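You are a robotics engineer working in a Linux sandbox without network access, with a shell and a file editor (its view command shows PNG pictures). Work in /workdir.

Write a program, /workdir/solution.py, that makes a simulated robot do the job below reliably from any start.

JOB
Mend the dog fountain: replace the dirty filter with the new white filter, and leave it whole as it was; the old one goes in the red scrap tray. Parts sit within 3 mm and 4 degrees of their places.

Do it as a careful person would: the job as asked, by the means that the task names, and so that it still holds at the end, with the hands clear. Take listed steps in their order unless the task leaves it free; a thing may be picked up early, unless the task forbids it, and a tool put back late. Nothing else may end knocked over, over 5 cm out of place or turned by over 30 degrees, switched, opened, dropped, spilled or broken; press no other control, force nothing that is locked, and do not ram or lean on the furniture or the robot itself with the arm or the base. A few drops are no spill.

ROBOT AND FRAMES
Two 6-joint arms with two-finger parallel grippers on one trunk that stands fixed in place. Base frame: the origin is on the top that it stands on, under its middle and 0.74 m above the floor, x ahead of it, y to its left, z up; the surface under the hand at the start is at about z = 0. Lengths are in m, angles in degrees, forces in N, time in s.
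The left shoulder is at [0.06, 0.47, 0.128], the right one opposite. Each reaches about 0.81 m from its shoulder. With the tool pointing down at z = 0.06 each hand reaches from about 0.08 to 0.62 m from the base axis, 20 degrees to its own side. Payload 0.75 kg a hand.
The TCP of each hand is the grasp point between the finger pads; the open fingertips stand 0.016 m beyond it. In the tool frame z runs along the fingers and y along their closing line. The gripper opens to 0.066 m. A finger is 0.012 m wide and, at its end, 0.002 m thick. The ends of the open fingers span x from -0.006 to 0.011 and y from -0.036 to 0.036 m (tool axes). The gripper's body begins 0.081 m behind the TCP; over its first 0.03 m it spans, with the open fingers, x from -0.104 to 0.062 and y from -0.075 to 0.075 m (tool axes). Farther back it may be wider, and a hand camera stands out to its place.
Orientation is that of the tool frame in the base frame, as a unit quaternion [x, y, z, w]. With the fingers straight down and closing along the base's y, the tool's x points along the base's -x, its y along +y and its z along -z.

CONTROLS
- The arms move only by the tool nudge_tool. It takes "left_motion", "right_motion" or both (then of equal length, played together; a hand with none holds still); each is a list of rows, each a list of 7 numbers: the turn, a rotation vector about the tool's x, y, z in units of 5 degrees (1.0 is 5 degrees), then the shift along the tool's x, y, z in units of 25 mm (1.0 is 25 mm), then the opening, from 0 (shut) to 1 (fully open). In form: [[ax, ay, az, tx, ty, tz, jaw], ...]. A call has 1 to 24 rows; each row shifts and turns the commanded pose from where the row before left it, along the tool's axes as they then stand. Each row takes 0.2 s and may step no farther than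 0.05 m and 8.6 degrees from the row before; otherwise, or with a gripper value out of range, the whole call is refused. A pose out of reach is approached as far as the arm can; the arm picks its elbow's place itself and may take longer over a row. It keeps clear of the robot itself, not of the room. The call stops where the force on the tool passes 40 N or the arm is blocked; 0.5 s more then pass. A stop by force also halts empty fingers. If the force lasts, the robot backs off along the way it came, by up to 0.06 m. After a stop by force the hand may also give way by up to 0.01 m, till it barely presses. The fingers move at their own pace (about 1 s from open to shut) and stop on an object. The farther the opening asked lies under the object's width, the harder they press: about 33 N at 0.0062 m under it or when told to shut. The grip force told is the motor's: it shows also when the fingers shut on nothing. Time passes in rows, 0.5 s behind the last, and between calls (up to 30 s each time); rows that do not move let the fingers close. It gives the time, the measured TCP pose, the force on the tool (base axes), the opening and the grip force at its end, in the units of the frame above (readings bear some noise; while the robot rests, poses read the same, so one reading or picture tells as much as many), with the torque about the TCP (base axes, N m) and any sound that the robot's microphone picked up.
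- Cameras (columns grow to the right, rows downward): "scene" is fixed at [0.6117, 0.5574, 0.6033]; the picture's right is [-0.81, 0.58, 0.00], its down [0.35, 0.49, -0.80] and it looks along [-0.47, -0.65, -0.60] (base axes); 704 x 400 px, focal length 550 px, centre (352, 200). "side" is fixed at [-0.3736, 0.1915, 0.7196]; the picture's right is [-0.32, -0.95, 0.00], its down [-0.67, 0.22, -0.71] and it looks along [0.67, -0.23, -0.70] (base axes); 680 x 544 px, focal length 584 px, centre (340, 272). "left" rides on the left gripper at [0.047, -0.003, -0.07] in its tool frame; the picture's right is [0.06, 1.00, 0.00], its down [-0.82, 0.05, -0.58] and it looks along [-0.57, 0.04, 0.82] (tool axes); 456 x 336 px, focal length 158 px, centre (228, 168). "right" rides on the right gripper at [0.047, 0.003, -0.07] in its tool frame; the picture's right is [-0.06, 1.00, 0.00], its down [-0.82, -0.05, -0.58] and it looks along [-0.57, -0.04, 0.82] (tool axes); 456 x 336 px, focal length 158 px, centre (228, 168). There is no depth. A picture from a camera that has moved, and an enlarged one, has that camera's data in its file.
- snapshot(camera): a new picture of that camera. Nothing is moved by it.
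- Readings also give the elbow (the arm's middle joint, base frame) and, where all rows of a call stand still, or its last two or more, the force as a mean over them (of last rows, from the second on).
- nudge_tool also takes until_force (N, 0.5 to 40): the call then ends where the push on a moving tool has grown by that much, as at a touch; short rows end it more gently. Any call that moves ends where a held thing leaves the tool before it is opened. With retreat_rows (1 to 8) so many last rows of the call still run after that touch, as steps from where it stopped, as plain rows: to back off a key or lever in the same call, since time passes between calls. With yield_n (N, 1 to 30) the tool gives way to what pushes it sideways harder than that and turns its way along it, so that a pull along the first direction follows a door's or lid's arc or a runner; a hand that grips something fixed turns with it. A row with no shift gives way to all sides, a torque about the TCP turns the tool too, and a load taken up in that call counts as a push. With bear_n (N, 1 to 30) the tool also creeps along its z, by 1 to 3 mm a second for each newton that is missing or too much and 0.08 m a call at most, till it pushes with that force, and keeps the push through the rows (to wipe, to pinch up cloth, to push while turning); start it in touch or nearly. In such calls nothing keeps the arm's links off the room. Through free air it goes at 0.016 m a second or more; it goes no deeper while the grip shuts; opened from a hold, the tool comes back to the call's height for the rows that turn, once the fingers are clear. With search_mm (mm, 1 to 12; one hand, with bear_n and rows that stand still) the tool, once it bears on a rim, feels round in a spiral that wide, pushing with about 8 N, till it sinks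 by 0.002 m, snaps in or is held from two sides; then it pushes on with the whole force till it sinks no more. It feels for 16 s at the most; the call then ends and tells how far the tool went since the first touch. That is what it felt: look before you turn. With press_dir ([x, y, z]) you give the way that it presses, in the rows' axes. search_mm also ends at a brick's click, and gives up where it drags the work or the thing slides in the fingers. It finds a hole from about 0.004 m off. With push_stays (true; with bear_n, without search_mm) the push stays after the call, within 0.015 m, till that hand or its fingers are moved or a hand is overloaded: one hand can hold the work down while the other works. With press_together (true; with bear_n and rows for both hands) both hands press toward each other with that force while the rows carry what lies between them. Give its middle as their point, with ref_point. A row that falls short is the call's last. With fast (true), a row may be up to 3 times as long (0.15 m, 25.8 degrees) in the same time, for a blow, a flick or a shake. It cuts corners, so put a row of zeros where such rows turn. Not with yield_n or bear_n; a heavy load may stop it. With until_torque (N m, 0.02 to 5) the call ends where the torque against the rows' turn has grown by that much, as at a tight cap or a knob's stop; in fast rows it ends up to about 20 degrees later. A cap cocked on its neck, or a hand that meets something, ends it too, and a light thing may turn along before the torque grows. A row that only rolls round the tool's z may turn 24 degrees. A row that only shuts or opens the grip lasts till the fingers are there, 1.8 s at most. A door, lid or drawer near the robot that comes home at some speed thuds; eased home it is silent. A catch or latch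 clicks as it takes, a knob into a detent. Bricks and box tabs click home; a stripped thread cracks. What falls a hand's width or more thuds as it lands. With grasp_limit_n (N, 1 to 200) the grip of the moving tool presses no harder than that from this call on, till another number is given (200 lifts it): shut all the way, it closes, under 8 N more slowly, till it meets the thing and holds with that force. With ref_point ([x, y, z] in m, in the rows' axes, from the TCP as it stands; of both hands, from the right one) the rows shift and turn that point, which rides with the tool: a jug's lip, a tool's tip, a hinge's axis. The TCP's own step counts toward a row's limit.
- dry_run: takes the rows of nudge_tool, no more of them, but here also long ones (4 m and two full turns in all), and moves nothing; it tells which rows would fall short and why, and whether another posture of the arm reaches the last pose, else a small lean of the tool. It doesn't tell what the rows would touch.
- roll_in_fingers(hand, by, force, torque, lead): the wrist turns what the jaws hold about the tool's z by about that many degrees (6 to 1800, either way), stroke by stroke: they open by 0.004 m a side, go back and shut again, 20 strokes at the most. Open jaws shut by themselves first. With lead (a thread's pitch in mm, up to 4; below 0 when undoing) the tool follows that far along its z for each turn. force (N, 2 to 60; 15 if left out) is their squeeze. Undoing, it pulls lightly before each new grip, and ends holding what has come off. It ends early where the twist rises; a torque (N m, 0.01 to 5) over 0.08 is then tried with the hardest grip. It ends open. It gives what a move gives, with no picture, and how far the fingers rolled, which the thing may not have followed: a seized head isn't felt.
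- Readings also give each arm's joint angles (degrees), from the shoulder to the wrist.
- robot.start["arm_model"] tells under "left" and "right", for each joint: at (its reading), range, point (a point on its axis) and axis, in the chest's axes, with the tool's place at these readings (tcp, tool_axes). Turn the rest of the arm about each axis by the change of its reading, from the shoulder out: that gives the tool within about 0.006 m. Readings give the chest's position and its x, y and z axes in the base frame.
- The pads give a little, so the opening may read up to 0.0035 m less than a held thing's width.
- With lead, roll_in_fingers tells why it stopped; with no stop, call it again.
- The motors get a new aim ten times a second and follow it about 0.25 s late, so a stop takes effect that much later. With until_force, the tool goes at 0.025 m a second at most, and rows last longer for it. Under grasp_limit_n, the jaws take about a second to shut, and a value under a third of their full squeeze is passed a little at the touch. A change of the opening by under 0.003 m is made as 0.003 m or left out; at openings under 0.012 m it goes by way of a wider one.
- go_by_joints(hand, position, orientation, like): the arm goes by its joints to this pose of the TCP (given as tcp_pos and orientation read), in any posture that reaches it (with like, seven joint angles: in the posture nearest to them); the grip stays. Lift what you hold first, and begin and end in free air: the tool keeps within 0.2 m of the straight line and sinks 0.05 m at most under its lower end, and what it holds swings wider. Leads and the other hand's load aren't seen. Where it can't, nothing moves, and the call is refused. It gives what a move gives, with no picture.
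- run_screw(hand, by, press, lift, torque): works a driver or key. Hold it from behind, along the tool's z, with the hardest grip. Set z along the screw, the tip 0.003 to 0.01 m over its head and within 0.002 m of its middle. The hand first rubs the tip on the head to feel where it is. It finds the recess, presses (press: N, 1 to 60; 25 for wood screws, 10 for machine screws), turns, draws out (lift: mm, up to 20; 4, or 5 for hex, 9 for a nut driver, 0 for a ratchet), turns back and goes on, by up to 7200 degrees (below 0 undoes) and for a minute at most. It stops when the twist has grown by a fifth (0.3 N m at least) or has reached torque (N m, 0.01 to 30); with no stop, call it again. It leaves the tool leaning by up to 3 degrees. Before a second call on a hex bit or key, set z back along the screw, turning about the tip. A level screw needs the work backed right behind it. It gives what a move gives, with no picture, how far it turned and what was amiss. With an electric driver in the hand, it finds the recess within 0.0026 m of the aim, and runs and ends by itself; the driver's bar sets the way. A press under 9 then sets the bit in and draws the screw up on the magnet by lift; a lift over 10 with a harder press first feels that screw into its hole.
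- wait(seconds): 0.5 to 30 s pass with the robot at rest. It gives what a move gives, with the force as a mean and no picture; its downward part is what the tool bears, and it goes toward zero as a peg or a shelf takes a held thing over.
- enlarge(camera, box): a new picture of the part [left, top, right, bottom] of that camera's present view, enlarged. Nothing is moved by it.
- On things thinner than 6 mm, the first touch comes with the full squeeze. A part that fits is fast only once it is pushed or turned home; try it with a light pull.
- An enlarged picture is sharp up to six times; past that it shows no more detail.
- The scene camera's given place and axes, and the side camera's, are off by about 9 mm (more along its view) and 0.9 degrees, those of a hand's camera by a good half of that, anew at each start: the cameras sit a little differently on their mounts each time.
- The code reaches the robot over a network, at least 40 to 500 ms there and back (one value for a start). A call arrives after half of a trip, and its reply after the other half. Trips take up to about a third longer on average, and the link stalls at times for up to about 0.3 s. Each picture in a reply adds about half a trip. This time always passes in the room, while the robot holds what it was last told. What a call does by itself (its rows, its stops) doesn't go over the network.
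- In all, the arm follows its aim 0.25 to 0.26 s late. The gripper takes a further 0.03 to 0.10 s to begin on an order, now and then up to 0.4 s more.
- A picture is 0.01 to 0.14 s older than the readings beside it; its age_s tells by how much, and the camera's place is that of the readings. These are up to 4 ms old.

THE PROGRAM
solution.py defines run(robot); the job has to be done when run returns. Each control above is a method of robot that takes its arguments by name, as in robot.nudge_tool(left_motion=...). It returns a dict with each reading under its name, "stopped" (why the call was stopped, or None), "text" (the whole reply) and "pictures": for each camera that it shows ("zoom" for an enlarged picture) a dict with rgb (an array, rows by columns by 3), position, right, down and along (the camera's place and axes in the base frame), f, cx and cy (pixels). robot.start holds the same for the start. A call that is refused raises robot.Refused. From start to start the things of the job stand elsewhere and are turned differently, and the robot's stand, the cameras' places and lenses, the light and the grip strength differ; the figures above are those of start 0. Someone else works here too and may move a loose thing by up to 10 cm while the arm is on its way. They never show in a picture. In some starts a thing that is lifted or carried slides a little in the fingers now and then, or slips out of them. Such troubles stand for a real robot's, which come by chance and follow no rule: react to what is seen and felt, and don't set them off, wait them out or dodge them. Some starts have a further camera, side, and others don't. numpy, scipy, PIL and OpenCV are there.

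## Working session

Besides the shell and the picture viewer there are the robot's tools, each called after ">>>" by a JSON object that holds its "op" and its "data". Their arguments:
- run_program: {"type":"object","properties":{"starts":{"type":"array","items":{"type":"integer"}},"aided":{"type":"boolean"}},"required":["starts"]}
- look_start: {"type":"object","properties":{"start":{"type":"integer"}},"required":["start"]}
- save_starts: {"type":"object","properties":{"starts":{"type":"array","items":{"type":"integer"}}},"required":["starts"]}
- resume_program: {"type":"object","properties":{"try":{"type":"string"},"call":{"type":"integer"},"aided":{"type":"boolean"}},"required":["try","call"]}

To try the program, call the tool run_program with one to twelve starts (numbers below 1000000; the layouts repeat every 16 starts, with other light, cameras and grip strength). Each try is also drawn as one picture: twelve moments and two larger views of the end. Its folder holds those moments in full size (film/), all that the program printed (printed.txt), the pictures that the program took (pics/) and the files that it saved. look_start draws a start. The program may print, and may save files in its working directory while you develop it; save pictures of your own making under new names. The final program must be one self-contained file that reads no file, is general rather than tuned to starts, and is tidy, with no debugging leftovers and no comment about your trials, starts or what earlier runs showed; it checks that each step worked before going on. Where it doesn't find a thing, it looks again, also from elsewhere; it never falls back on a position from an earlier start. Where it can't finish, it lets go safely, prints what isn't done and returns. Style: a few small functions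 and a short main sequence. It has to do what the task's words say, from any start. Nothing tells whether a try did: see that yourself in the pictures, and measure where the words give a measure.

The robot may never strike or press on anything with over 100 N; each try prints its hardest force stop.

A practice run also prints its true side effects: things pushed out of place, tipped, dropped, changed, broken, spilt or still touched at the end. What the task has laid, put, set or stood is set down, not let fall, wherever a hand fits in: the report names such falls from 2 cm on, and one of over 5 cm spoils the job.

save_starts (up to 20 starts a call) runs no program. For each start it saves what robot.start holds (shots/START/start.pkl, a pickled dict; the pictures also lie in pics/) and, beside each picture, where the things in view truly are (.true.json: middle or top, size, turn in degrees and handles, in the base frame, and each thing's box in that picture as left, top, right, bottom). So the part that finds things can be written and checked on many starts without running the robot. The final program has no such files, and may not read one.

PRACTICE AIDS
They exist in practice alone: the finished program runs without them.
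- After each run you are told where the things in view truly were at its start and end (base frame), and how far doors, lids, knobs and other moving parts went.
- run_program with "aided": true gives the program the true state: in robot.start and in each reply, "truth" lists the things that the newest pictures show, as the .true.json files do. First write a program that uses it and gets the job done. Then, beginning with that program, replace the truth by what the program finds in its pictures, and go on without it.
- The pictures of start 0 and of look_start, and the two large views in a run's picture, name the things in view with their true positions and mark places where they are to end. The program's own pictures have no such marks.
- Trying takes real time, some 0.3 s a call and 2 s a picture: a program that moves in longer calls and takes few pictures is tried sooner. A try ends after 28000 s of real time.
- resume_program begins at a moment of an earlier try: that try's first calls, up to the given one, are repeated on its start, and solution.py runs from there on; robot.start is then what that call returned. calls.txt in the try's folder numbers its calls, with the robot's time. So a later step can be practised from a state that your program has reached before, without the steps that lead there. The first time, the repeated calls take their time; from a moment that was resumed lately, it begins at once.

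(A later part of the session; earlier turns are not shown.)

>>> {"op": "run_program", "data": {"starts": [0,5,6,7,8,9,10,11,12,13,14,15], "aided": true}}

```text
start 0: the program ran to its end; ended at 343 s after 239 calls; force stops 0; side effects: none; picture: runs/018_start0/film.png
truly, at the start (base frame, m): dog fountain bowl middle [0.198, -0.1, 0.039], turned 129.0 degrees; white filter middle [0.139, 0.256, 0.016], turned -132.0 degrees; fountain drinking dish middle [0.198, -0.1, 0.075], turned 129.0 degrees; fountain spout middle [0.198, -0.1, 0.095], turned 129.0 degrees; fountain bell middle [0.198, -0.1, 0.13], turned 129.0 degrees; scrap tray top [0.011, 0.194, 0.004], turned 91.0 degrees; filter board middle [0.146, 0.192, 0.004], turned 93.0 degrees; red scrap tray middle [0.011, 0.194, 0.013], turned 91.0 degrees
truly, at the end (base frame, m): dog fountain bowl middle [0.197, -0.101, 0.039], turned 129.0 degrees; white filter middle [0.196, -0.102, 0.05], turned -136.0 degrees; fountain drinking dish middle [0.197, -0.101, 0.075], turned 133.0 degrees; fountain spout middle [0.197, -0.101, 0.095], turned 132.0 degrees; fountain bell middle [0.197, -0.101, 0.13], turned 130.0 degrees; dirty filter middle [0.005, 0.187, 0.014], turned 103.0 degrees; scrap tray top [0.011, 0.194, 0.004], turned 91.0 degrees; orange t-shirt middle [0.38, -0.561, 0.011], its own corners (two of the hem, then the upper outer ends) [[0.26, -0.585, 0.013], [0.262, -0.52, 0.009], [0.348, -0.491, 0.009], [0.347, -0.634, 0.011]], the middle of its top edge [0.255, -0.564, 0.008], 27% lying open
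[124 184s] STOPPED stopped in row 3 (left hand): it sank and bears again, or is held from two sides; the commanded pose is now the measured one
[128 192s] TEXT left hand out of reach, approached as far as the arm can: row 8 (row 8: the arm is stretched; short by 0.007 m and 0.0 degrees)
[130 193s] TROUBLE the white filter does not sit in its place
[130 193s] bowl=[197, -101, 39]/0 white=[197, -101, 50]/0 dish=[335, -297, 13]/0 spout=[335, -298, 34]/0 bell=[43, -232, 13]/0 tray=[11, 194, 13]/0 dirty=[5, 187, 14]/0
Trouble: the white filter does not sit in its place.
sounds: ['pop', 'pop', 'snap', 'snap']

start 5: the program ran to its end; ended at 305 s after 213 calls; force stops 0; side effects: none; picture: runs/018_start5/film.png
truly, at the start (base frame, m): dog fountain bowl middle [0.194, -0.089, 0.039], turned 120.0 degrees; white filter middle [0.147, 0.155, 0.018], turned -143.0 degrees; fountain drinking dish middle [0.194, -0.089, 0.075], turned 120.0 degrees; fountain spout middle [0.194, -0.089, 0.095], turned 120.0 degrees; fountain bell middle [0.194, -0.089, 0.13], turned 120.0 degrees; scrap tray top [0.019, 0.17, 0.004], turned 92.0 degrees; filter board middle [0.155, 0.19, 0.004], turned 90.0 degrees; orange t-shirt middle [0.38, -0.561, 0.011], its own corners (two of the hem, then the upper outer ends) [[0.26, -0.585, 0.013], [0.262, -0.52, 0.009], [0.348, -0.491, 0.009], [0.347, -0.634, 0.011]], the middle of its top edge [0.255, -0.564, 0.008], 27% lying open; red scrap tray middle [0.019, 0.17, 0.013], turned 92.0 degrees
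truly, at the end (base frame, m): dog fountain bowl middle [0.193, -0.092, 0.039], turned 119.0 degrees; white filter middle [0.193, -0.092, 0.05], turned -141.0 degrees; fountain drinking dish middle [0.193, -0.092, 0.075], turned 117.0 degrees; fountain spout middle [0.193, -0.092, 0.095], turned 118.0 degrees; fountain bell middle [0.193, -0.092, 0.13], turned 118.0 degrees; scrap tray top [0.019, 0.17, 0.004], turned 92.0 degrees; orange t-shirt middle [0.38, -0.561, 0.011], its own corners (two of the hem, then the upper outer ends) [[0.26, -0.585, 0.013], [0.262, -0.52, 0.009], [0.348, -0.491, 0.009], [0.347, -0.634, 0.011]], the middle of its top edge [0.255, -0.564, 0.008], 27% lying open
[83 119s] TEXT left hand out of reach, approached as far as the arm can: row 10 (row 10: the arm is stretched; short by 0.007 m and 0.0 degrees)
[135 194s] TEXT left hand out of reach, approached as far as the arm can: row 8 (row 8: the arm is stretched; short by 0.015 m and 0.0 degrees)
sounds: ['pop', 'pop', 'snap', 'snap']

start 6: the program ran to its end; ended at 357 s after 287 calls; force stops 0; side effects: none; picture: runs/018_start6/film.png
truly, at the start (base frame, m): dog fountain bowl middle [0.189, -0.042, 0.039], turned 81.0 degrees; white filter middle [0.126, 0.213, 0.018], turned 17.0 degrees; fountain drinking dish middle [0.189, -0.042, 0.075], turned 81.0 degrees; fountain spout middle [0.189, -0.042, 0.095], turned 81.0 degrees; fountain bell middle [0.189, -0.042, 0.13], turned 81.0 degrees; scrap tray top [0.013, 0.189, 0.004], turned 94.0 degrees; filter board middle [0.155, 0.19, 0.004], turned 90.0 degrees; red scrap tray middle [0.013, 0.189, 0.013], turned 94.0 degrees
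truly, at the end (base frame, m): dog fountain bowl middle [0.188, -0.039, 0.039], turned 81.0 degrees; white filter middle [0.188, -0.038, 0.05], turned 8.0 degrees; fountain drinking dish middle [0.189, -0.039, 0.075], turned 80.0 degrees; fountain spout middle [0.188, -0.039, 0.095], turned 82.0 degrees; fountain bell middle [0.208, 0.02, 0.079], turned -128.0 degrees; dirty filter middle [0.021, 0.181, 0.014], turned 61.0 degrees; scrap tray top [0.013, 0.189, 0.004], turned 94.0 degrees; orange t-shirt middle [0.38, -0.561, 0.011], its own corners (two of the hem, then the upper outer ends) [[0.26, -0.585, 0.013], [0.262, -0.52, 0.009], [0.348, -0.491, 0.009], [0.347, -0.634, 0.011]], the middle of its top edge [0.255, -0.564, 0.008], 27% lying open
[236 312s] TROUBLE the bell does not sit in its place
[236 312s] bowl=[188, -39, 39]/0 white=[188, -38, 50]/0 dish=[189, -39, 75]/0 spout=[188, -39, 95]/0 bell=[208, 20, 79]/180 tray=[13, 189, 13]/0 dirty=[21, 181, 14]/0
Trouble: the bell does not sit in its place.
[245 318s] TROUBLE the bell is no longer where it was
[245 318s] bowl=[188, -39, 39]/0 white=[188, -38, 50]/0 dish=[189, -39, 75]/0 spout=[188, -39, 95]/0 bell=[208, 20, 79]/180 tray=[13, 189, 13]/0 dirty=[21, 181, 14]/0
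Trouble: the bell is no longer where it was.
[255 326s] TROUBLE the bell is no longer where it was
[255 326s] bowl=[188, -39, 39]/0 white=[188, -38, 50]/0 dish=[189, -39, 75]/0 spout=[188, -39, 95]/0 bell=[208, 20, 79]/180 tray=[13, 189, 13]/0 dirty=[21, 181, 14]/0
Trouble: the bell is no longer where it was.
[265 334s] TROUBLE the bell is no longer where it was
[265 334s] bowl=[188, -39, 39]/0 white=[188, -38, 50]/0 dish=[189, -39, 75]/0 spout=[188, -39, 95]/0 bell=[208, 20, 79]/180 tray=[13, 189, 13]/0 dirty=[21, 181, 14]/0
Trouble: the bell is no longer where it was.
[275 342s] TROUBLE the bell is no longer where it was
[275 342s] bowl=[188, -39, 39]/0 white=[188, -38, 50]/0 dish=[189, -39, 75]/0 spout=[188, -39, 95]/0 bell=[208, 20, 79]/180 tray=[13, 189, 13]/0 dirty=[21, 181, 14]/0
Trouble: the bell is no longer where it was.
[285 351s] TROUBLE the bell is no longer where it was
[285 351s] bowl=[188, -39, 39]/0 white=[188, -38, 50]/0 dish=[189, -39, 75]/0 spout=[188, -39, 95]/0 bell=[208, 20, 79]/180 tray=[13, 189, 13]/0 dirty=[21, 181, 14]/0
Trouble: the bell is no longer where it was.
Not done: press the bell back on
sounds: ['pop', 'pop', 'snap']

start 7: the program ran to its end; ended at 373 s after 223 calls; force stops 0; side effects: fountain filter is still touched; picture: runs/018_start7/film.png
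truly, at the start (base frame, m): dog fountain bowl middle [0.172, -0.044, 0.039], turned 96.0 degrees; white filter middle [0.179, 0.227, 0.017], turned 50.0 degrees; fountain drinking dish middle [0.172, -0.044, 0.075], turned 96.0 degrees; fountain spout middle [0.172, -0.044, 0.095], turned 96.0 degrees; fountain bell middle [0.172, -0.044, 0.13], turned 96.0 degrees; scrap tray top [0.014, 0.18, 0.004], turned 92.0 degrees; filter board middle [0.153, 0.164, 0.004], turned 94.0 degrees; red scrap tray middle [0.014, 0.18, 0.013], turned 92.0 degrees
truly, at the end (base frame, m): dog fountain bowl middle [0.171, -0.045, 0.039], turned 96.0 degrees; white filter middle [0.353, 0.061, 0.028], turned 47.0 degrees; fountain drinking dish middle [0.396, -0.133, 0.013], turned 67.0 degrees; fountain spout middle [0.397, -0.132, 0.034], turned 66.0 degrees; fountain bell middle [0.248, -0.232, 0.013], turned 72.0 degrees; dirty filter middle [0.017, 0.172, 0.014], turned 78.0 degrees; scrap tray top [0.014, 0.18, 0.004], turned 92.0 degrees; filter board middle [0.153, 0.164, 0.004], turned 94.0 degrees; red scrap tray middle [0.014, 0.18, 0.013], turned 92.0 degrees; orange t-shirt middle [0.38, -0.561, 0.011], its own corners (two of the hem, then the upper outer ends) [[0.26, -0.585, 0.013], [0.262, -0.52, 0.009], [0.348, -0.491, 0.009], [0.347, -0.634, 0.011]], the middle of its top edge [0.255, -0.564, 0.008], 27% lying open
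e white filter was to go.
[174 292s] TROUBLE something lies where the white filter was to go
[174 292s] bowl=[171, -45, 39]/0 white=[353, 62, 28]/70 dish=[396, -133, 13]/0 spout=[397, -132, 34]/0 bell=[248, -232, 13]/0 tray=[14, 180, 13]/0 dirty=[17, 172, 14]/0
Trouble: something lies where the white filter was to go.
[181 303s] TROUBLE something lies where the white filter was to go
[181 303s] bowl=[171, -45, 39]/0 white=[350, 60, 28]/70 dish=[396, -133, 13]/0 spout=[397, -132, 34]/0 bell=[248, -232, 13]/0 tray=[14, 180, 13]/0 dirty=[17, 172, 14]/0
Trouble: something lies where the white filter was to go.
Not done: put the white filter in; put the dish back; press the spout home; press the bell back on
[188 315s] TROUBLE something lies where the white filter was to go
[188 315s] bowl=[171, -45, 39]/0 white=[354, 58, 28]/69 dish=[396, -133, 13]/0 spout=[397, -132, 34]/0 bell=[248, -232, 13]/0 tray=[14, 180, 13]/0 dirty=[17, 172, 14]/0
Trouble: something lies where the white filter was to go.
[195 326s] TROUBLE something lies where the white filter was to go
[195 326s] bowl=[171, -45, 39]/0 white=[353, 61, 28]/69 dish=[396, -133, 13]/0 spout=[397, -132, 34]/0 bell=[248, -232, 13]/0 tray=[14, 180, 13]/0 dirty=[17, 172, 14]/0
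Trouble: something lies where the white filter was to go.
[202 338s] TROUBLE something lies where the white filter was to go
[202 338s] bowl=[171, -45, 39]/0 white=[353, 60, 28]/69 dish=[396, -133, 13]/0 spout=[397, -132, 34]/0 bell=[248, -232, 13]/0 tray=[14, 180, 13]/0 dirty=[17, 172, 14]/0
Trouble: something lies where the white filter was to go.
[209 350s] TROUBLE something lies where the white filter was to go
[209 350s] bowl=[171, -45, 39]/0 white=[354, 58, 28]/69 dish=[396, -133, 13]/0 spout=[397, -132, 34]/0 bell=[248, -232, 13]/0 tray=[14, 180, 13]/0 dirty=[17, 172, 14]/0
Trouble: something lies where the white filter was to go.
[216 361s] TROUBLE something lies where the white filter was to go
[216 361s] bowl=[171, -45, 39]/0 white=[353, 60, 28]/70 dish=[396, -133, 13]/0 spout=[397, -132, 34]/0 bell=[248, -232, 13]/0 tray=[14, 180, 13]/0 dirty=[17, 172, 14]/0
Trouble: something lies where the white filter was to go.
[223 372s] TROUBLE something lies where the white filter was to go
[223 372s] bowl=[171, -45, 39]/0 white=[353, 61, 28]/70 dish=[396, -133, 13]/0 spout=[397, -132, 34]/0 bell=[248, -232, 13]/0 tray=[14, 180, 13]/0 dirty=[17, 172, 14]/0
Trouble: something lies where the white filter was to go.
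sounds: ['pop', 'pop']

start 8: the program ran to its end; ended at 253 s after 202 calls; force stops 0; side effects: none; picture: runs/018_start8/film.png
truly, at the start (base frame, m): dog fountain bowl middle [0.21, -0.153, 0.039], turned -74.0 degrees; white filter middle [0.362, -0.274, 0.018], turned -80.0 degrees; fountain drinking dish middle [0.21, -0.153, 0.075], turned -74.0 degrees; fountain spout middle [0.21, -0.153, 0.095], turned -74.0 degrees; fountain bell middle [0.21, -0.153, 0.13], turned -74.0 degrees; scrap tray top [0.481, -0.212, 0.004], turned -45.0 degrees; filter board middle [0.366, -0.307, 0.004], turned -42.0 degrees; red scrap tray middle [0.481, -0.212, 0.013], turned -45.0 degrees
truly, at the end (base frame, m): dog fountain bowl middle [0.21, -0.154, 0.039], turned -74.0 degrees; white filter middle [0.21, -0.154, 0.05], turned -45.0 degrees; fountain drinking dish middle [0.209, -0.154, 0.075], turned -79.0 degrees; fountain spout middle [0.21, -0.154, 0.095], turned -79.0 degrees; fountain bell middle [0.21, -0.154, 0.132], turned -70.0 degrees; dirty filter middle [0.486, -0.204, 0.014], turned -105.0 degrees; scrap tray top [0.481, -0.212, 0.004], turned -45.0 degrees; filter board middle [0.366, -0.307, 0.004], turned -42.0 degrees
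sounds: ['pop', 'pop', 'snap']

start 9: the program ran to its end; ended at 491 s after 474 calls; force stops 0; side effects: none; picture: runs/018_start9/film.png
truly, at the start (base frame, m): dog fountain bowl middle [0.213, -0.129, 0.039], turned 61.0 degrees; white filter middle [0.19, 0.147, 0.018], turned -82.0 degrees; fountain drinking dish middle [0.213, -0.129, 0.075], turned 61.0 degrees; fountain spout middle [0.213, -0.129, 0.095], turned 61.0 degrees; fountain bell middle [0.213, -0.129, 0.13], turned 61.0 degrees; scrap tray top [0.014, 0.206, 0.004], turned 84.0 degrees; filter board middle [0.153, 0.171, 0.004], turned 88.0 degrees; orange t-shirt middle [0.38, -0.561, 0.011], its own corners (two of the hem, then the upper outer ends) [[0.26, -0.585, 0.013], [0.262, -0.52, 0.009], [0.348, -0.491, 0.009], [0.347, -0.634, 0.011]], the middle of its top edge [0.255, -0.564, 0.008], 27% lying open; red scrap tray middle [0.014, 0.206, 0.013], turned 84.0 degrees
truly, at the end (base frame, m): dog fountain bowl middle [0.213, -0.129, 0.039], turned 61.0 degrees; white filter middle [0.213, -0.128, 0.05], turned -93.0 degrees; fountain drinking dish middle [0.212, -0.129, 0.075], turned 68.0 degrees; fountain spout middle [0.213, -0.129, 0.095], turned 67.0 degrees; fountain bell middle [0.217, -0.122, 0.135], turned 53.0 degrees; dirty filter middle [0.007, 0.192, 0.014], turned 33.0 degrees; scrap tray top [0.014, 0.206, 0.004], turned 84.0 degrees; orange t-shirt middle [0.38, -0.561, 0.011], its own corners (two of the hem, then the upper outer ends) [[0.26, -0.585, 0.013], [0.262, -0.52, 0.009], [0.348, -0.491, 0.009], [0.347, -0.634, 0.011]], the middle of its top edge [0.255, -0.564, 0.008], 27% lying open
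[273 297s] TROUBLE the bell can't be made out from above
[273 297s] bowl=[213, -129, 39]/0 white=[213, -128, 50]/0 dish=[212, -129, 75]/0 spout=[213, -129, 95]/0 bell=[217, -122, 135]/32 tray=[14, 206, 13]/0 dirty=[7, 192, 14]/0
Trouble: the bell can't be made out from above.
[307 345s] TROUBLE the bell can't be made out from above
[307 345s] bowl=[213, -129, 39]/0 white=[213, -128, 50]/0 dish=[212, -129, 75]/0 spout=[213, -129, 95]/0 bell=[217, -122, 135]/32 tray=[14, 206, 13]/0 dirty=[7, 192, 14]/0
Trouble: the bell can't be made out from above.
[350 376s] TROUBLE the bell can't be made out from above
[350 376s] bowl=[213, -129, 39]/0 white=[213, -128, 50]/0 dish=[212, -129, 75]/0 spout=[213, -129, 95]/0 bell=[217, -122, 135]/32 tray=[14, 206, 13]/0 dirty=[7, 192, 14]/0
Trouble: the bell can't be made out from above.
[387 409s] TROUBLE the bell can't be made out from above
[387 409s] bowl=[213, -129, 39]/0 white=[213, -128, 50]/0 dish=[212, -129, 75]/0 spout=[213, -129, 95]/0 bell=[217, -122, 135]/32 tray=[14, 206, 13]/0 dirty=[7, 192, 14]/0
Trouble: the bell can't be made out from above.
[426 448s] TROUBLE the bell can't be made out from above
[426 448s] bowl=[213, -129, 39]/0 white=[213, -128, 50]/0 dish=[212, -129, 75]/0 spout=[213, -129, 95]/0 bell=[217, -122, 135]/32 tray=[14, 206, 13]/0 dirty=[7, 192, 14]/0
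Trouble: the bell can't be made out from above.
[473 482s] TROUBLE the bell can't be made out from above
[473 482s] bowl=[213, -129, 39]/0 white=[213, -128, 50]/0 dish=[212, -129, 75]/0 spout=[213, -129, 95]/0 bell=[217, -122, 135]/32 tray=[14, 206, 13]/0 dirty=[7, 192, 14]/0
Trouble: the bell can't be made out from above.
Not done: press the bell back on
sounds: ['pop', 'pop', 'snap']

start 10: the program ran to its end; ended at 358 s after 231 calls; force stops 0; side effects: none; picture: runs/018_start10/film.png
truly, at the start (base frame, m): dog fountain bowl middle [0.184, -0.079, 0.039], turned 77.0 degrees; white filter middle [0.222, 0.131, 0.015], turned -171.0 degrees; fountain drinking dish middle [0.184, -0.079, 0.075], turned 77.0 degrees; fountain spout middle [0.184, -0.079, 0.095], turned 77.0 degrees; fountain bell middle [0.184, -0.079, 0.13], turned 77.0 degrees; scrap tray top [0.014, 0.206, 0.004], turned 85.0 degrees; filter board middle [0.155, 0.19, 0.004], turned 90.0 degrees; red scrap tray middle [0.014, 0.206, 0.013], turned 85.0 degrees
truly, at the end (base frame, m): dog fountain bowl middle [0.184, -0.079, 0.039], turned 77.0 degrees; white filter middle [0.183, -0.078, 0.05], turned 177.0 degrees; fountain drinking dish middle [0.185, -0.078, 0.075], turned 70.0 degrees; fountain spout middle [0.184, -0.079, 0.095], turned 73.0 degrees; fountain bell middle [0.184, -0.079, 0.13], turned 84.0 degrees; dirty filter middle [0.019, 0.201, 0.014], turned 58.0 degrees; scrap tray top [0.014, 0.206, 0.004], turned 85.0 degrees; orange t-shirt middle [0.38, -0.561, 0.011], its own corners (two of the hem, then the upper outer ends) [[0.26, -0.585, 0.013], [0.262, -0.52, 0.009], [0.348, -0.491, 0.009], [0.347, -0.634, 0.011]], the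 middle of its top edge [0.255, -0.564, 0.008], 27% lying open
[153 240s] STOPPED stopped in row 5 (right hand): the held thing left the tool; the commanded pose is now the measured one
[153 240s] TROUBLE the dish slipped out of the fingers
[153 240s] bowl=[184, -79, 39]/0 white=[183, -78, 50]/0 dish=[408, -171, 13]/0 spout=[408, -170, 34]/0 bell=[215, -278, 13]/0 tray=[14, 206, 13]/0 dirty=[19, 201, 14]/0
Trouble: the dish slipped out of the fingers.
sounds: ['pop', 'pop', 'snap', 'snap']

start 11: the program ran to its end; ended at 272 s after 199 calls; force stops 0; side effects: none; picture: runs/018_start11/film.png
truly, at the start (base frame, m): dog fountain bowl middle [0.14, -0.114, 0.039], turned -61.0 degrees; white filter middle [0.239, -0.261, 0.017], turned -147.0 degrees; fountain drinking dish middle [0.14, -0.114, 0.075], turned -61.0 degrees; fountain spout middle [0.14, -0.114, 0.095], turned -61.0 degrees; fountain bell middle [0.14, -0.114, 0.13], turned -61.0 degrees; scrap tray top [0.418, -0.129, 0.004], turned -31.0 degrees; filter board middle [0.308, -0.244, 0.004], turned -45.0 degrees; dog fountain leaflet middle [0.276, 0.164, 0.133], turned -45.0 degrees
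truly, at the end (base frame, m): dog fountain bowl middle [0.14, -0.114, 0.039], turned -61.0 degrees; white filter middle [0.14, -0.115, 0.05], turned -118.0 degrees; fountain drinking dish middle [0.139, -0.113, 0.075], turned -63.0 degrees; fountain spout middle [0.14, -0.114, 0.095], turned -64.0 degrees; fountain bell middle [0.14, -0.114, 0.13], turned -59.0 degrees; dirty filter middle [0.428, -0.121, 0.014], turned -94.0 degrees; scrap tray top [0.418, -0.129, 0.004], turned -31.0 degrees; dog fountain leaflet middle [0.276, 0.164, 0.133], turned -45.0 degrees; filter board middle [0.308, -0.244, 0.004], turned -45.0 degrees
sounds: ['pop', 'pop', 'snap', 'snap']

start 12: the program ran to its end; ended at 275 s after 207 calls; force stops 0; side effects: none; picture: runs/018_start12/film.png
truly, at the start (base frame, m): dog fountain bowl middle [0.187, -0.057, 0.039], turned -57.0 degrees; white filter middle [0.37, -0.347, 0.018], turned -12.0 degrees; fountain drinking dish middle [0.187, -0.057, 0.075], turned -57.0 degrees; fountain spout middle [0.187, -0.057, 0.095], turned -57.0 degrees; fountain bell middle [0.187, -0.057, 0.13], turned -57.0 degrees; filter board middle [0.371, -0.314, 0.004], turned -46.0 degrees; red scrap tray middle [0.455, -0.195, 0.013], turned -51.0 degrees
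truly, at the end (base frame, m): dog fountain bowl middle [0.187, -0.057, 0.039], turned -57.0 degrees; white filter middle [-0.084, -0.225, 0.01], turned 95.0 degrees; fountain drinking dish middle [0.036, -0.247, 0.013], turned -37.0 degrees; fountain spout middle [0.036, -0.246, 0.034], turned -37.0 degrees; fountain bell middle [0.198, -0.252, 0.013], turned -75.0 degrees; dirty filter middle [0.458, -0.193, 0.014], turned -95.0 degrees; scrap tray top [0.455, -0.195, 0.004], turned -51.0 degrees; filter board middle [0.371, -0.314, 0.004], turned -46.0 degrees

[193 256s] TEXT right hand out of reach, approached as far as the arm can: row 1 (row 1: the arm can't take that pose from this posture; short by 0.01 m and 0.0 degrees)
[197 260s] STOPPED stopped in row 5 (right hand): the held thing left the tool; the commanded pose is now the measured one
[197 260s] TROUBLE the white filter slipped out of the fingers
[197 260s] bowl=[187, -57, 39]/0 white=[-84, -225, 10]/0 dish=[36, -247, 13]/0 spout=[36, -246, 34]/0 bell=[198, -252, 13]/0 tray=[455, -195, 13]/0 dirty=[458, -193, 14]/0
Trouble: the white filter slipped out of the fingers.
[200 268s] TEXT right hand out of reach, approached as far as the arm can: row 12 (row 12: joint 4 at its end (1 is at the shoulder); short by 0.017 m and 4.0 degrees)
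[201 269s] TEXT right hand out of reach, approached as far as the arm can: row 1 (row 1: joint 4 at its end (1 is at the shoulder); short by 0.021 m and 4.0 degrees)
[202 270s] TEXT right hand out of reach, approached as far as the arm can: row 1 (row 1: joint 4 at its end (1 is at the shoulder); short by 0.019 m and 4.0 degrees)
[203 271s] TEXT right hand out of reach, approached as far as the arm can: row 1 (row 1: joint 4 at its end (1 is at the shoulder); short by 0.018 m and 4.0 degrees)
[203 271s] TROUBLE the right hand does not get to its place
[203 271s] bowl=[187, -57, 39]/0 white=[-84, -225, 10]/0 dish=[36, -247, 13]/0 spout=[36, -246, 34]/0 bell=[198, -252, 13]/0 tray=[455, -195, 13]/0 dirty=[458, -193, 14]/0
Trouble: the right hand does not get to its place.
[204 272s] TEXT right hand out of reach, approached as far as the arm can: row 1 (row 1: joint 4 at its end (1 is at the shoulder); short by 0.02 m and 4.0 degrees)
[205 273s] TEXT right hand out of reach, approached as far as the arm can: row 1 (row 1: joint 4 at its end (1 is at the shoulder); short by 0.02 m and 4.0 degrees)
[206 274s] TEXT right hand out of reach, approached as far as the arm can: row 1 (row 1: joint 4 at its end (1 is at the shoulder); short by 0.019 m and 4.0 degrees)
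[207 274s] TEXT right hand out of reach, approached as far as the arm can: row 1 (row 1: joint 4 at its end (1 is at the shoulder); short by 0.019 m and 4.0 degrees)
[207 274s] TROUBLE the right hand does not get to its place
[207 274s] bowl=[187, -57, 39]/0 white=[-84, -225, 10]/0 dish=[36, -247, 13]/0 spout=[36, -246, 34]/0 bell=[198, -252, 13]/0 tray=[455, -195, 13]/0 dirty=[458, -193, 14]/0
Trouble: the right hand does not get to its place.
sounds: ['pop', 'pop']

start 13: the program ran to its end; ended at 262 s after 225 calls; force stops 0; side effects: none; picture: runs/018_start13/film.png
truly, at the start (base frame, m): dog fountain bowl middle [0.207, 0.005, 0.039], turned 102.0 degrees; white filter middle [0.147, 0.232, 0.018], turned -8.0 degrees; fountain drinking dish middle [0.207, 0.005, 0.075], turned 102.0 degrees; fountain spout middle [0.207, 0.005, 0.095], turned 102.0 degrees; fountain bell middle [0.207, 0.005, 0.13], turned 102.0 degrees; scrap tray top [0.019, 0.202, 0.004], turned 92.0 degrees; orange t-shirt middle [0.38, -0.561, 0.011], its own corners (two of the hem, then the upper outer ends) [[0.26, -0.585, 0.013], [0.262, -0.52, 0.009], [0.348, -0.491, 0.009], [0.347, -0.634, 0.011]], the middle of its top edge [0.255, -0.564, 0.008], 27% lying open; filter board middle [0.155, 0.19, 0.004], turned 90.0 degrees
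truly, at the end (base frame, m): dog fountain bowl middle [0.207, 0.005, 0.039], turned 102.0 degrees; white filter middle [0.207, 0.004, 0.05], turned -11.0 degrees; fountain drinking dish middle [0.207, 0.006, 0.075], turned 102.0 degrees; fountain spout middle [0.207, 0.005, 0.095], turned 101.0 degrees; fountain bell middle [0.207, 0.005, 0.13], turned 100.0 degrees; dirty filter middle [0.021, 0.198, 0.014], turned 77.0 degrees; scrap tray top [0.019, 0.202, 0.004], turned 92.0 degrees; orange t-shirt middle [0.38, -0.561, 0.011], its own corners (two of the hem, then the upper outer ends) [[0.26, -0.585, 0.013], [0.262, -0.52, 0.009], [0.348, -0.491, 0.009], [0.347, -0.634, 0.011]], the middle of its top edge [0.255, -0.564, 0.008], 27% lying open
[54 61s] STOPPED stopped in row 7 (left hand): the held thing left the tool; the commanded pose is now the measured one
[54 61s] TROUBLE the dish slipped out of the fingers
[54 61s] bowl=[207, 5, 39]/0 white=[147, 232, 18]/0 dish=[336, 89, 53]/29 spout=[343, 93, 91]/6 bell=[327, 274, 13]/0 tray=[19, 202, 13]/0
Trouble: the dish slipped out of the fingers.
[135 161s] STOPPED stopped in row 3 (left hand): it sank and bears again, or is held from two sides; the commanded pose is now the measured one
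sounds: ['pop', 'pop', 'snap', 'snap']

start 14: the program ran to its end; ended at 336 s after 211 calls; force stops 0; side effects: fountain filter is still touched; picture: runs/018_start14/film.png
truly, at the start (base frame, m): dog fountain bowl middle [0.195, 0.017, 0.039], turned 96.0 degrees; white filter middle [0.194, 0.252, 0.017], turned 119.0 degrees; fountain drinking dish middle [0.195, 0.017, 0.075], turned 96.0 degrees; fountain spout middle [0.195, 0.017, 0.095], turned 96.0 degrees; fountain bell middle [0.195, 0.017, 0.13], turned 96.0 degrees; scrap tray top [0.006, 0.148, 0.004], turned 93.0 degrees; orange t-shirt middle [0.38, -0.561, 0.011], its own corners (two of the hem, then the upper outer ends) [[0.26, -0.585, 0.013], [0.262, -0.52, 0.009], [0.348, -0.491, 0.009], [0.347, -0.634, 0.011]], the middle of its top edge [0.255, -0.564, 0.008], 27% lying open; filter board middle [0.155, 0.19, 0.004], turned 90.0 degrees
truly, at the end (base frame, m): dog fountain bowl middle [0.192, 0.03, 0.039], turned 96.0 degrees; white filter middle [0.308, 0.245, 0.026], turned -135.0 degrees; fountain drinking dish middle [0.408, 0.125, 0.013], turned 130.0 degrees; fountain spout middle [0.408, 0.124, 0.034], turned 128.0 degrees; fountain bell middle [0.401, 0.283, 0.013], turned 141.0 degrees; dirty filter middle [0.006, 0.15, 0.014], turned 70.0 degrees; scrap tray top [0.006, 0.148, 0.004], turned 93.0 degrees; filter board middle [0.155, 0.19, 0.004], turned 90.0 degrees; red scrap tray middle [0.006, 0.148, 0.013], turned 93.0 degrees; orange t-shirt middle [0.38, -0.561, 0.011], its own corners (two of the hem, then the upper outer ends) [[0.26, -0.585, 0.013], [0.262, -0.52, 0.009], [0.348, -0.491, 0.009], [0.347, -0.634, 0.011]],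 the middle of its top edge [0.255, -0.564, 0.008], 27% lying open
, 14]/0
Trouble: something lies where the white filter was to go.
[162 260s] TROUBLE something lies where the white filter was to go
[162 260s] bowl=[192, 30, 39]/0 white=[308, 245, 26]/91 dish=[408, 125, 13]/0 spout=[408, 124, 34]/0 bell=[401, 283, 13]/0 tray=[6, 148, 13]/0 dirty=[6, 150, 14]/0
Trouble: something lies where the white filter was to go.
[169 271s] TROUBLE something lies where the white filter was to go
[169 271s] bowl=[192, 30, 39]/0 white=[307, 246, 26]/91 dish=[408, 125, 13]/0 spout=[408, 124, 34]/0 bell=[401, 283, 13]/0 tray=[6, 148, 13]/0 dirty=[6, 150, 14]/0
Trouble: something lies where the white filter was to go.
Not done: put the white filter in; put the dish back; press the spout home; press the bell back on
[176 282s] TROUBLE something lies where the white filter was to go
[176 282s] bowl=[192, 30, 39]/0 white=[309, 244, 26]/91 dish=[408, 125, 13]/0 spout=[408, 124, 34]/0 bell=[401, 283, 13]/0 tray=[6, 148, 13]/0 dirty=[6, 150, 14]/0
Trouble: something lies where the white filter was to go.
[183 292s] TROUBLE something lies where the white filter was to go
[183 292s] bowl=[192, 30, 39]/0 white=[306, 246, 26]/92 dish=[408, 125, 13]/0 spout=[408, 124, 34]/0 bell=[401, 283, 13]/0 tray=[6, 148, 13]/0 dirty=[6, 150, 14]/0
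Trouble: something lies where the white filter was to go.
[190 303s] TROUBLE something lies where the white filter was to go
[190 303s] bowl=[192, 30, 39]/0 white=[305, 245, 26]/91 dish=[408, 125, 13]/0 spout=[408, 124, 34]/0 bell=[401, 283, 13]/0 tray=[6, 148, 13]/0 dirty=[6, 150, 14]/0
Trouble: something lies where the white filter was to go.
[197 314s] TROUBLE something lies where the white filter was to go
[197 314s] bowl=[192, 30, 39]/0 white=[309, 243, 26]/90 dish=[408, 125, 13]/0 spout=[408, 124, 34]/0 bell=[401, 283, 13]/0 tray=[6, 148, 13]/0 dirty=[6, 150, 14]/0
Trouble: something lies where the white filter was to go.
[204 325s] TROUBLE something lies where the white filter was to go
[204 325s] bowl=[192, 30, 39]/0 white=[307, 245, 26]/90 dish=[408, 125, 13]/0 spout=[408, 124, 34]/0 bell=[401, 283, 13]/0 tray=[6, 148, 13]/0 dirty=[6, 150, 14]/0
Trouble: something lies where the white filter was to go.
[211 336s] TROUBLE something lies where the white filter was to go
[211 336s] bowl=[192, 30, 39]/0 white=[308, 245, 26]/90 dish=[408, 125, 13]/0 spout=[408, 124, 34]/0 bell=[401, 283, 13]/0 tray=[6, 148, 13]/0 dirty=[6, 150, 14]/0
Trouble: something lies where the white filter was to go.
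sounds: ['pop', 'pop']

start 15: the program ran to its end; ended at 328 s after 231 calls; force stops 0; side effects: none; picture: runs/018_start15/film.png
truly, at the start (base frame, m): dog fountain bowl middle [0.229, -0.068, 0.039], turned -57.0 degrees; white filter middle [0.365, -0.363, 0.018], turned 134.0 degrees; fountain drinking dish middle [0.229, -0.068, 0.075], turned -57.0 degrees; fountain spout middle [0.229, -0.068, 0.095], turned -57.0 degrees; fountain bell middle [0.229, -0.068, 0.13], turned -57.0 degrees; scrap tray top [0.481, -0.224, 0.004], turned -43.0 degrees; filter board middle [0.367, -0.302, 0.004], turned -42.0 degrees; red scrap tray middle [0.481, -0.224, 0.013], turned -43.0 degrees
truly, at the end (base frame, m): dog fountain bowl middle [0.229, -0.067, 0.039], turned -57.0 degrees; white filter middle [0.229, -0.067, 0.05], turned 176.0 degrees; fountain drinking dish middle [0.229, -0.068, 0.075], turned -58.0 degrees; fountain spout middle [0.229, -0.067, 0.095], turned -58.0 degrees; fountain bell middle [0.229, -0.068, 0.132], turned -63.0 degrees; dirty filter middle [0.485, -0.221, 0.014], turned -95.0 degrees; scrap tray top [0.481, -0.224, 0.004], turned -43.0 degrees; filter board middle [0.367, -0.302, 0.004], turned -42.0 degrees; red scrap tray middle [0.481, -0.224, 0.013], turned -43.0 degrees
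[128 170s] STOPPED stopped in row 3 (right hand): it sank and bears again, or is held from two sides; the commanded pose is now the measured one
[144 196s] STOPPED stopped in row 3 (right hand): it sank and bears again, or is held from two sides; the commanded pose is now the measured one
sounds: ['pop', 'pop', 'snap']
```

```bash
cd /workdir; for s in 6 9; do echo == $s; awk '/> pick_up.*bell/{c++} c>=2' runs/018_start$s/log.txt | cut -c1-190 | head -62; done
```

```text
== 6
[197 266s] > pick_up  right bell
[198 268s]         . r 7 [   1.4 -205.2    1.7] -> [ 371.8 -130.7  223.6] [-3.9, -4.3, -3.7] 0.0659 
[199 268s]       fit#56 bell [ 369.  -130.3   -1.1] ax[ 0.2 -0.3] s1.00 moved [-1.3  0.7 -0.5] -true [-1.  -1.3 -1.1] tilt 0
[200 271s]         . r 11 [ -2.3  -1.5 163. ] -> [ 377.9 -126.7   64.7] [0.1, 0.2, 1.9] 0.0659 
[201 272s]         . r 1 [4.8 3.7 4.1] -> [ 372.3 -128.3   58.6] [0.5, 0.4, 1.9] 0.0659 
[202 272s]       fit#57 bell [ 369.9 -131.    -1.4] ax[ 0.1 -0.1] s0.97 moved [ 0.9 -0.7 -0.3] -true [-0.  -2.  -1.4] tilt 0
[203 273s]         . r 3 [-0.6 -0.6 35. ] -> [ 371.5 -127.7   25.7] [0.4, -0.6, 2.1] 0.0659 
[204 273s]       fit#58 bell [ 370.  -131.1   -0.7] ax[-0.5 -0.8] s0.89 moved [ 0.  -0.2  0.7] -true [-0.2 -2.3 -0.7] tilt 0
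[205 274s]         . r 1 [-0.1 -1.3  5.3] -> [ 370.3 -127.1   18.8] [0.0, 1.0, 1.1] 0.0659 
[206 275s]         . r 1 [-0.4 -2.5 -1.6] -> [ 370.2 -127.    18.6] [-1.3, 0.7, 0.7] 0.0659 
[207 276s]         . r 1 [-0.4 -2.7 -1.8] -> [ 371.7 -130.    18.6] [-4.8, -2.9, -0.2] 0.0659 
[208 276s]         . r 1 [-1.6  0.5 -1.8] -> [ 372.5 -129.    18.9] [-0.8, -0.2, 0.3] 0.0659 
[209 278s]         . r 1 [0. 0. 0.] -> [ 373.6 -128.8   18.8] [1.6, 0.9, 0.0] 0.0524 
[210 278s]       fit#59 bell [ 371.4 -131.5   -0.6] ax[-0.6 -0.5] s0.80 moved [ 1.5 -0.4  0.1] -true [ 0.3 -2.6 -0.6] tilt 0
[211 279s]         . r 3 [  0.1   0.1 -12. ] -> [ 371.3 -131.6   21. ] [0.3, 0.5, -2.3] 0.0524 
[212 281s]         . r 6 [ -3.2   0.5 -27.8] -> [ 373.3 -129.    49.8] [1.6, 2.9, -2.3] 0.0524 
[212 281s] < pick_up ([ 3.8 -0.3 19.3] ax[-0.2  0.4] s0.00, 0.0524, 0)
[212 281s] > put_on_peg right dish [188.7 -41.1  59. ] ax[0. 0.] s0.96 0.129
[212 281s] > carry right [188.7 -41.1  59. ] 0.1439841833602184
[213 283s]         . r 8 [  -0.3    1.3 -113.6] -> [ 371.3 -130.2  162.4] [0.3, 0.5, -2.8] 0.0524 
[214 285s]         . r 7 [ 16.2 201.6   1.7] -> [195.7 -38.7 171.3] [-2.9, -5.6, -1.4] 0.0524 
[215 285s]       fit#60 bell [195.1 -41.8 151.6] ax[-1.5 -1. ] s0.85 moved [-0.1  0.3 -0.3] -true [-0.2 -3.  -1.4] tilt 1
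[215 285s] < carry ([ 3.6 -0.2 19.7] ax[0.2 0.7] s0.00, 0.0524)
[215 285s] > line_up right dish [188.7 -41.1  59. ] ax[0. 0.] s0.96 0.08 0.003
[216 287s]         . r 3 [ 0.7  5.9 12.7] -> [190.6 -36.  163.3] [-0.1, -0.5, 1.7] 0.0524 
[217 288s]         . r 2 [1.8 0.2 4.7] -> [187.8 -38.  158.9] [-0.7, -0.2, 0.4] 0.0524 
[218 288s]       fit#61 bell [186.7 -41.6 139.5] ax[-0.   0.1] s0.76 moved [ 0.  -0.2  0.3] -true [ 0.7 -2.6 -0.5] tilt 1
[218 288s]       fit#62 dish [189.4 -40.7  59.6] ax[ 0.1 -0. ] s0.86 moved [0.7 0.3 0.6] -true [ 0.4 -1.7 -2.4] tilt 0
[218 288s] < line_up [  2.7   0.9 -79.9]
[218 288s] > line_up right dish [189.4 -40.7  59.6] ax[0. 0.] s0.00 0.07200000000000001 0.0015
[219 289s]         . r 2 [-1.7 -2.5  7.9] -> [188.2 -36.8 151.4] [-0.3, 0.3, 1.4] 0.0524 
[220 290s]         . r 1 [-0.3 -2.3  0.4] -> [189.2 -36.9 150.1] [-0.6, 0.7, 1.6] 0.0524 
[221 290s]         . r 1 [-0.1 -1.3 -0.9] -> [189.5 -36.9 146.8] [-0.1, 2.1, 1.0] 0.0524 
[222 291s]         . r 1 [-0.  -0.9 -4.2] -> [190.8 -39.  146.7] [-0.8, -0.5, -1.4] 0.0524 
[223 291s]       fit#63 bell [189.5 -42.4 126.9] ax[0.5 0.2] s0.84 moved [-0.1  0.4 -0.4] -true [-0.4 -2.4 -1.1] tilt 2
[223 291s]       fit#64 dish [188.9 -41.1  59.5] ax[-0.1 -0.1] s1.00 moved [-0.5 -0.3 -0.1] -true [-0.1 -2.1 -2.5] tilt 0
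[223 291s] < line_up [ -0.6   1.4 -67.5]
[223 291s] > lower right [188.9 -41.1 115. ] 13
[224 294s]         . r 11 [-1.5  0.4 31.9] -> [191.  -35.4 141.6] [-1.9, -5.7, -1.3] 0.0515 13
[224 294s] STOPPED stopped in row 9 (right hand): the force on the tool changed by as much as was asked; the commanded pose now lies on the row's line, as far along as t
[225 296s]         . r 9 [ 2.5 -0.3 26.8] -> [191.4 -34.7 141.6] [-1.8, -5.4, -1.5] 0.0515 13
[225 296s] STOPPED stopped in row 7 (right hand): the force on the tool changed by as much as was asked; the commanded pose now lies on the row's line, as far along as t
[225 296s] < lower (array([1.4, 3.5, 6.8]), [-1.8, -5.4, -1.5])
[225 296s] > press_home right
[226 299s]         . r 24 [ 0.5 -1.1 47. ] -> [191.2 -32.1 137.5] [-1.9, -1.5, -0.9] 0.0515 21
[226 299s] STOPPED stopped in row 14 (right hand): the force on the tool changed by as much as was asked; the commanded pose now lies on the row's line, as far along as 
[227 305s]         . r 24 [ 1.4 -1.3 47. ] -> [193.9 -23.6 115.6] [0.2, 2.1, 18.9] 0.0517 30
[227 305s] < press_home (False, [0.2, 2.1, 18.9])
[227 305s] > let_go  right
[228 306s]         . r 1 [0. 0. 0.] -> [192.  -30.2  95.2] [-0.3, -0.3, 1.9] 0.0655 
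[229 307s]         . r 4 [ -1.3   0.9 -30. ] -> [190.2 -35.5 110.8] [-0.1, 0.4, -4.2] 0.0655 
[229 307s] < let_go bowl=[188, -39, 39]/0 white=[188, -38, 50]/0 dish=[189, -39, 75]/0 spout=[188, -39, 95]/0 bell=[208, 20, 79]/180 tray=[13, 189, 13]/0 dirty=[21, 181, 14]/0
[230 309s]         . r 8 [  -0.7    3.1 -105.2] -> [189.8 -34.2 216.1] [-0.2, -0.1, -2.4] 0.0655 
[231 310s]         . r 1 [-14.   -0.6   0.2] -> [197.5 -23.7 225.2] [-1.9, -6.8, -2.2] 0.0655 
[232 310s]       fit#65 bell [193.2 -24.8  95.5] ax[-1.2 -6.1] s0.00 moved [0. 0. 0.] -true [-15.1 -46.2  29.5] tilt 180
[232 310s] > sight  right bell
[234 310s]       fit#66 bell [207.8  18.5  74.2] ax[-2.6 -7.6] s0.61 moved [ 0.8 -0.5  9.2] -true [-0.8 -3.2  8.1] tilt 180
[234 310s] < sight [207.8  18.5  74.2] ax[-2.6 -7.6] s0.61
[235 312s]         . r 2 [-35.8   2.5   9.8] -> [205.6  10.9 216.9] [-1.8, -7.8, -3.6] 0.0655 
[236 312s]       fit#67 bell [207.9  17.9  75.5] ax[ 0.1 -2.6] s0.86 moved [ 0.1 -0.6  1.3] -true [-0.1 -2.7  9.5] tilt 180
[236 312s] TROUBLE the bell does not sit in its place
[236 312s] bowl=[188, -39, 39]/0 white=[188, -38, 50]/0 dish=[189, -39, 75]/0 spout=[188, -39, 95]/0 bell=[208, 20, 79]/180 tray=[13, 189, 13]/0 dirty=[21, 181, 14]/0
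== 9
[198 240s] > pick_up  right bell
[199 244s]         . r 7 [ 85.7 173.8   8.4] -> [  16.2 -181.6  218.4] [-0.1, 4.7, 2.5] 0.066 
[200 244s]       fit#66 bell [  10.5 -190.3   -2.4] ax[0.  0.3] s1.00 moved [-5.6 -1.3 -1.2] -true [-13.5  -1.3  -2.4] tilt 0
[201 247s]         . r 11 [  8.2   0.7 159.1] -> [  11.4 -184.5   65. ] [0.7, 0.8, 2.7] 0.066 
[202 248s]         . r 1 [1.5 1.5 5.7] -> [   8.8 -186.5   57.9] [0.5, -0.4, 1.6] 0.066 
[203 248s]       fit#67 bell [  15.  -189.1   -2.4] ax[-0.8  0.1] s0.99 moved [ 4.5  1.3 -0.1] -true [-9.2 -0.  -2.4] tilt 0
[204 250s]         . r 3 [ 0.3 -7.2 35. ] -> [  12.3 -185.6   24.1] [0.3, 0.8, 1.7] 0.066 
[205 250s]       fit#68 bell [  16.1 -189.9   -1.4] ax[-1.2 -0.6] s0.93 moved [ 1.1 -0.8  1. ] -true [-8.2 -1.  -1.4] tilt 0
[206 251s]         . r 1 [ 1.1 -2.8  4.3] -> [  15.  -185.7   19.2] [-0.4, 1.4, 1.6] 0.066 
[207 253s]         . r 1 [0. 0. 0.] -> [  15.7 -186.4   18.3] [-1.7, 1.7, 3.7] 0.0525 
[208 253s]       fit#69 bell [  16.8 -189.7   -1.6] ax[-1.2 -0.6] s1.00 moved [ 0.6  0.2 -0.2] -true [-7.5 -0.8 -1.6] tilt 0
[209 254s]         . r 3 [ -0.3   0.6 -12. ] -> [  16.6 -192.1   21.9] [0.7, 0.5, -4.0] 0.0525 
[210 256s]         . r 6 [ -6.    1.5 -26.3] -> [  15.2 -188.4   47.7] [0.1, -0.5, -4.8] 0.0525 
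[210 256s] < pick_up ([ 3.5 -0.1 19.9] ax[ 0.2 -0.1] s0.00, 0.0525, 0)
[210 256s] > put_on_peg right dish [ 203.5 -126.2   59.7] ax[0. 0.] s1.00 0.129
[210 256s] > carry right [ 203.5 -126.2   59.7] 0.14468636380716127
[211 259s]         . r 8 [  -2.9    3.4 -116.8] -> [  14.5 -188.7  164. ] [-1.0, -0.5, -2.9] 0.0525 
[212 261s]         . r 7 [ -80.9 -181.6   -5.6] -> [ 201.9 -125.3  169.3] [-1.0, -4.6, -2.2] 0.0525 
[213 261s]       fit#70 bell [ 200.4 -128.2  149.2] ax[ 0.7 -1.2] s0.92 moved [-0.1  0.2 -0.2] -true [-8.5  2.6  0.2] tilt 1
[213 261s] < carry ([ 3.3  0.  20.1] ax[ 0.5 -0.3] s0.00, 0.0525)
[213 261s] > line_up right dish [ 203.5 -126.2   59.7] ax[0. 0.] s1.00 0.08 0.003
[214 262s]         . r 3 [-3.1 -2.3  9.5] -> [ 207.2 -122.4  160.3] [-1.8, -5.6, -1.7] 0.0525 
[215 262s]       fit#71 bell [ 205.8 -125.7  140.3] ax[ 0.2 -0.2] s0.92 moved [-0.1 -0.1  0.1] -true [-8.2  2.3 -0.7] tilt 1
[215 262s]       fit#72 dish [ 204.  -126.8   60.9] ax[-0.   0.1] s1.00 moved [ 0.5 -0.6  1.2] -true [-8.   2.3 -1.1] tilt 0
[215 262s] < line_up [ -1.7  -1.1 -79.4]
[215 262s] > line_up right dish [ 204.  -126.8   60.9] ax[0. 0.] s0.00 0.07200000000000001 0.0015
[216 264s]         . r 2 [1.8 0.9 7.4] -> [ 208.4 -120.5  158.5] [0.8, 1.1, 1.3] 0.0525 
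[217 265s]         . r 2 [4.  1.4 5.6] -> [ 206.8 -122.6  152.6] [-0.3, 0.0, 1.6] 0.0525 
[218 266s]         . r 1 [ 1.3  1.  -0.3] -> [ 204.1 -123.2  150.3] [1.0, 1.5, 1.3] 0.0525 
[219 267s]         . r 1 [-0.3 -1.2 -2.6] -> [ 203.5 -124.5  150.3] [-0.8, -0.5, -0.5] 0.0525 
[220 267s]       fit#73 bell [ 202.2 -128.1  130.4] ax[-0.1  0.6] s0.95 moved [ 0.1 -0.   0. ] -true [-7.8  2.1 -0.6] tilt 1
[220 267s]       fit#74 dish [ 204.7 -127.    60.5] ax[-0.   0.1] s0.87 moved [ 0.7 -0.2 -0.4] -true [-7.3  2.1 -1.5] tilt 0
[221 268s]         . r 1 [-1.8 -1.9 -2.2] -> [ 204.9 -125.   150.3] [-1.7, -1.2, -1.2] 0.0525 
[222 269s]         . r 1 [-1.8 -0.4 -2.1] -> [ 205.2 -124.6  150.5] [-2.0, -2.3, -2.6] 0.0525 
[223 270s]         . r 1 [-1.3 -0.3 -1.9] -> [ 206.1 -123.2  153.3] [-1.7, -3.3, -3.0] 0.0525 
[224 270s]       fit#75 bell [ 204.8 -126.6  133.3] ax[-0.   0.1] s0.92 moved [ 0. -0. -0.] -true [-8.2  2.5 -0.7] tilt 1
[224 270s]       fit#76 dish [ 204.4 -126.8   60.6] ax[-0.1  0. ] s1.00 moved [-0.3  0.2  0.1] -true [-7.6  2.2 -1.4] tilt 0
[224 270s] < line_up [ -0.3  -0.2 -72.7]
[224 270s] > lower right [ 204.4 -126.8  116.1] 13
[225 273s]         . r 13 [ 1.  -1.7 37.2] -> [ 210.  -117.1  141.9] [-1.1, 0.0, 0.1] 0.0516 13
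[225 273s] STOPPED stopped in row 11 (right hand): the force on the tool changed by as much as was asked; the commanded pose now lies on the row's line, as far along as 
[226 275s]         . r 9 [ 8.6  0.1 25.5] -> [ 209.4 -118.7  141.8] [-2.2, -3.5, -2.3] 0.0516 13
[226 275s] STOPPED stopped in row 5 (right hand): the force on the tool changed by as much as was asked; the commanded pose now lies on the row's line, as far along as t
[226 275s] < lower (array([3.9, 5.5, 5.6]), [-2.2, -3.5, -2.3])
[226 275s] > press_home right
[227 278s]         . r 24 [ 2.7 -2.4 46.9] -> [ 209.2 -119.2  141.1] [-1.6, -5.1, -1.0] 0.0514 21
[227 278s] STOPPED stopped in row 9 (right hand): the force on the tool changed by as much as was asked; the commanded pose now lies on the row's line, as far along as t
[228 281s]         . r 24 [ 2.2 -2.5 46.9] -> [ 209.4 -118.8  140.9] [-1.7, -3.6, -0.3] 0.0514 30
[228 281s] STOPPED stopped in row 12 (right hand): the force on the tool changed by as much as was asked; the commanded pose now lies on the row's line, as far along as 
[228 281s] < press_home (False, [-1.7, -3.6, -0.3])
[228 281s] > let_go  right
[229 282s]         . r 1 [0. 0. 0.] -> [ 208.9 -119.5  140.6] [-2.0, -4.8, -1.1] 0.066 
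[230 284s]         . r 4 [ -1.4   1.5 -29.9] -> [ 209.2 -118.4  162.7] [-0.2, 0.2, -2.3] 0.066 
[230 284s] < let_go bowl=[213, -129, 39]/0 white=[213, -128, 50]/0 dish=[212, -129, 75]/0 spout=[213, -129, 95]/0 bell=[217, -122, 135]/32 tray=[14, 206, 13]/0 dirty=[7, 192, 14]/0
[231 285s]         . r 4 [ -1.4   2.8 -53.2] -> [ 209.3 -117.9  215.6] [-0.1, -1.3, -2.5] 0.066 
[232 286s]         . r 1 [-0.4 -0.5 -0.4] -> [ 209.3 -117.6  216.9] [1.1, 0.4, -3.9] 0.066 
[233 286s]       fit#77 bell [ 208.3 -121.4  120.8] ax[-0.8 -2.2] s0.00 moved [0. 0. 0.] -true [-8.8  0.1 -1.2] tilt 32
[233 286s] > sight  right bell
[235 286s]       fit#78 bell [-96. 133.   0.] ax[0. 0.] s0.00 moved [0. 0. 0.] -true [-313.  255. -122.] tilt 32
[236 286s]       fit#79 bell [-27.  67.  65.] ax[0. 0.] s0.00 moved [0. 0. 0.] -true [-244.  189.  -57.] tilt 32
[237 286s]       fit#80 bell [ 246. -164.   65.] ax[0. 0.] s0.00 moved [0. 0. 0.] -true [ 29. -42. -57.] tilt 32
[238 286s]       fit#81 bell [204. -98.   0.] ax[0. 0.] s0.00 moved [0. 0. 0.] -true [ -13.   24. -122.] tilt 32
```

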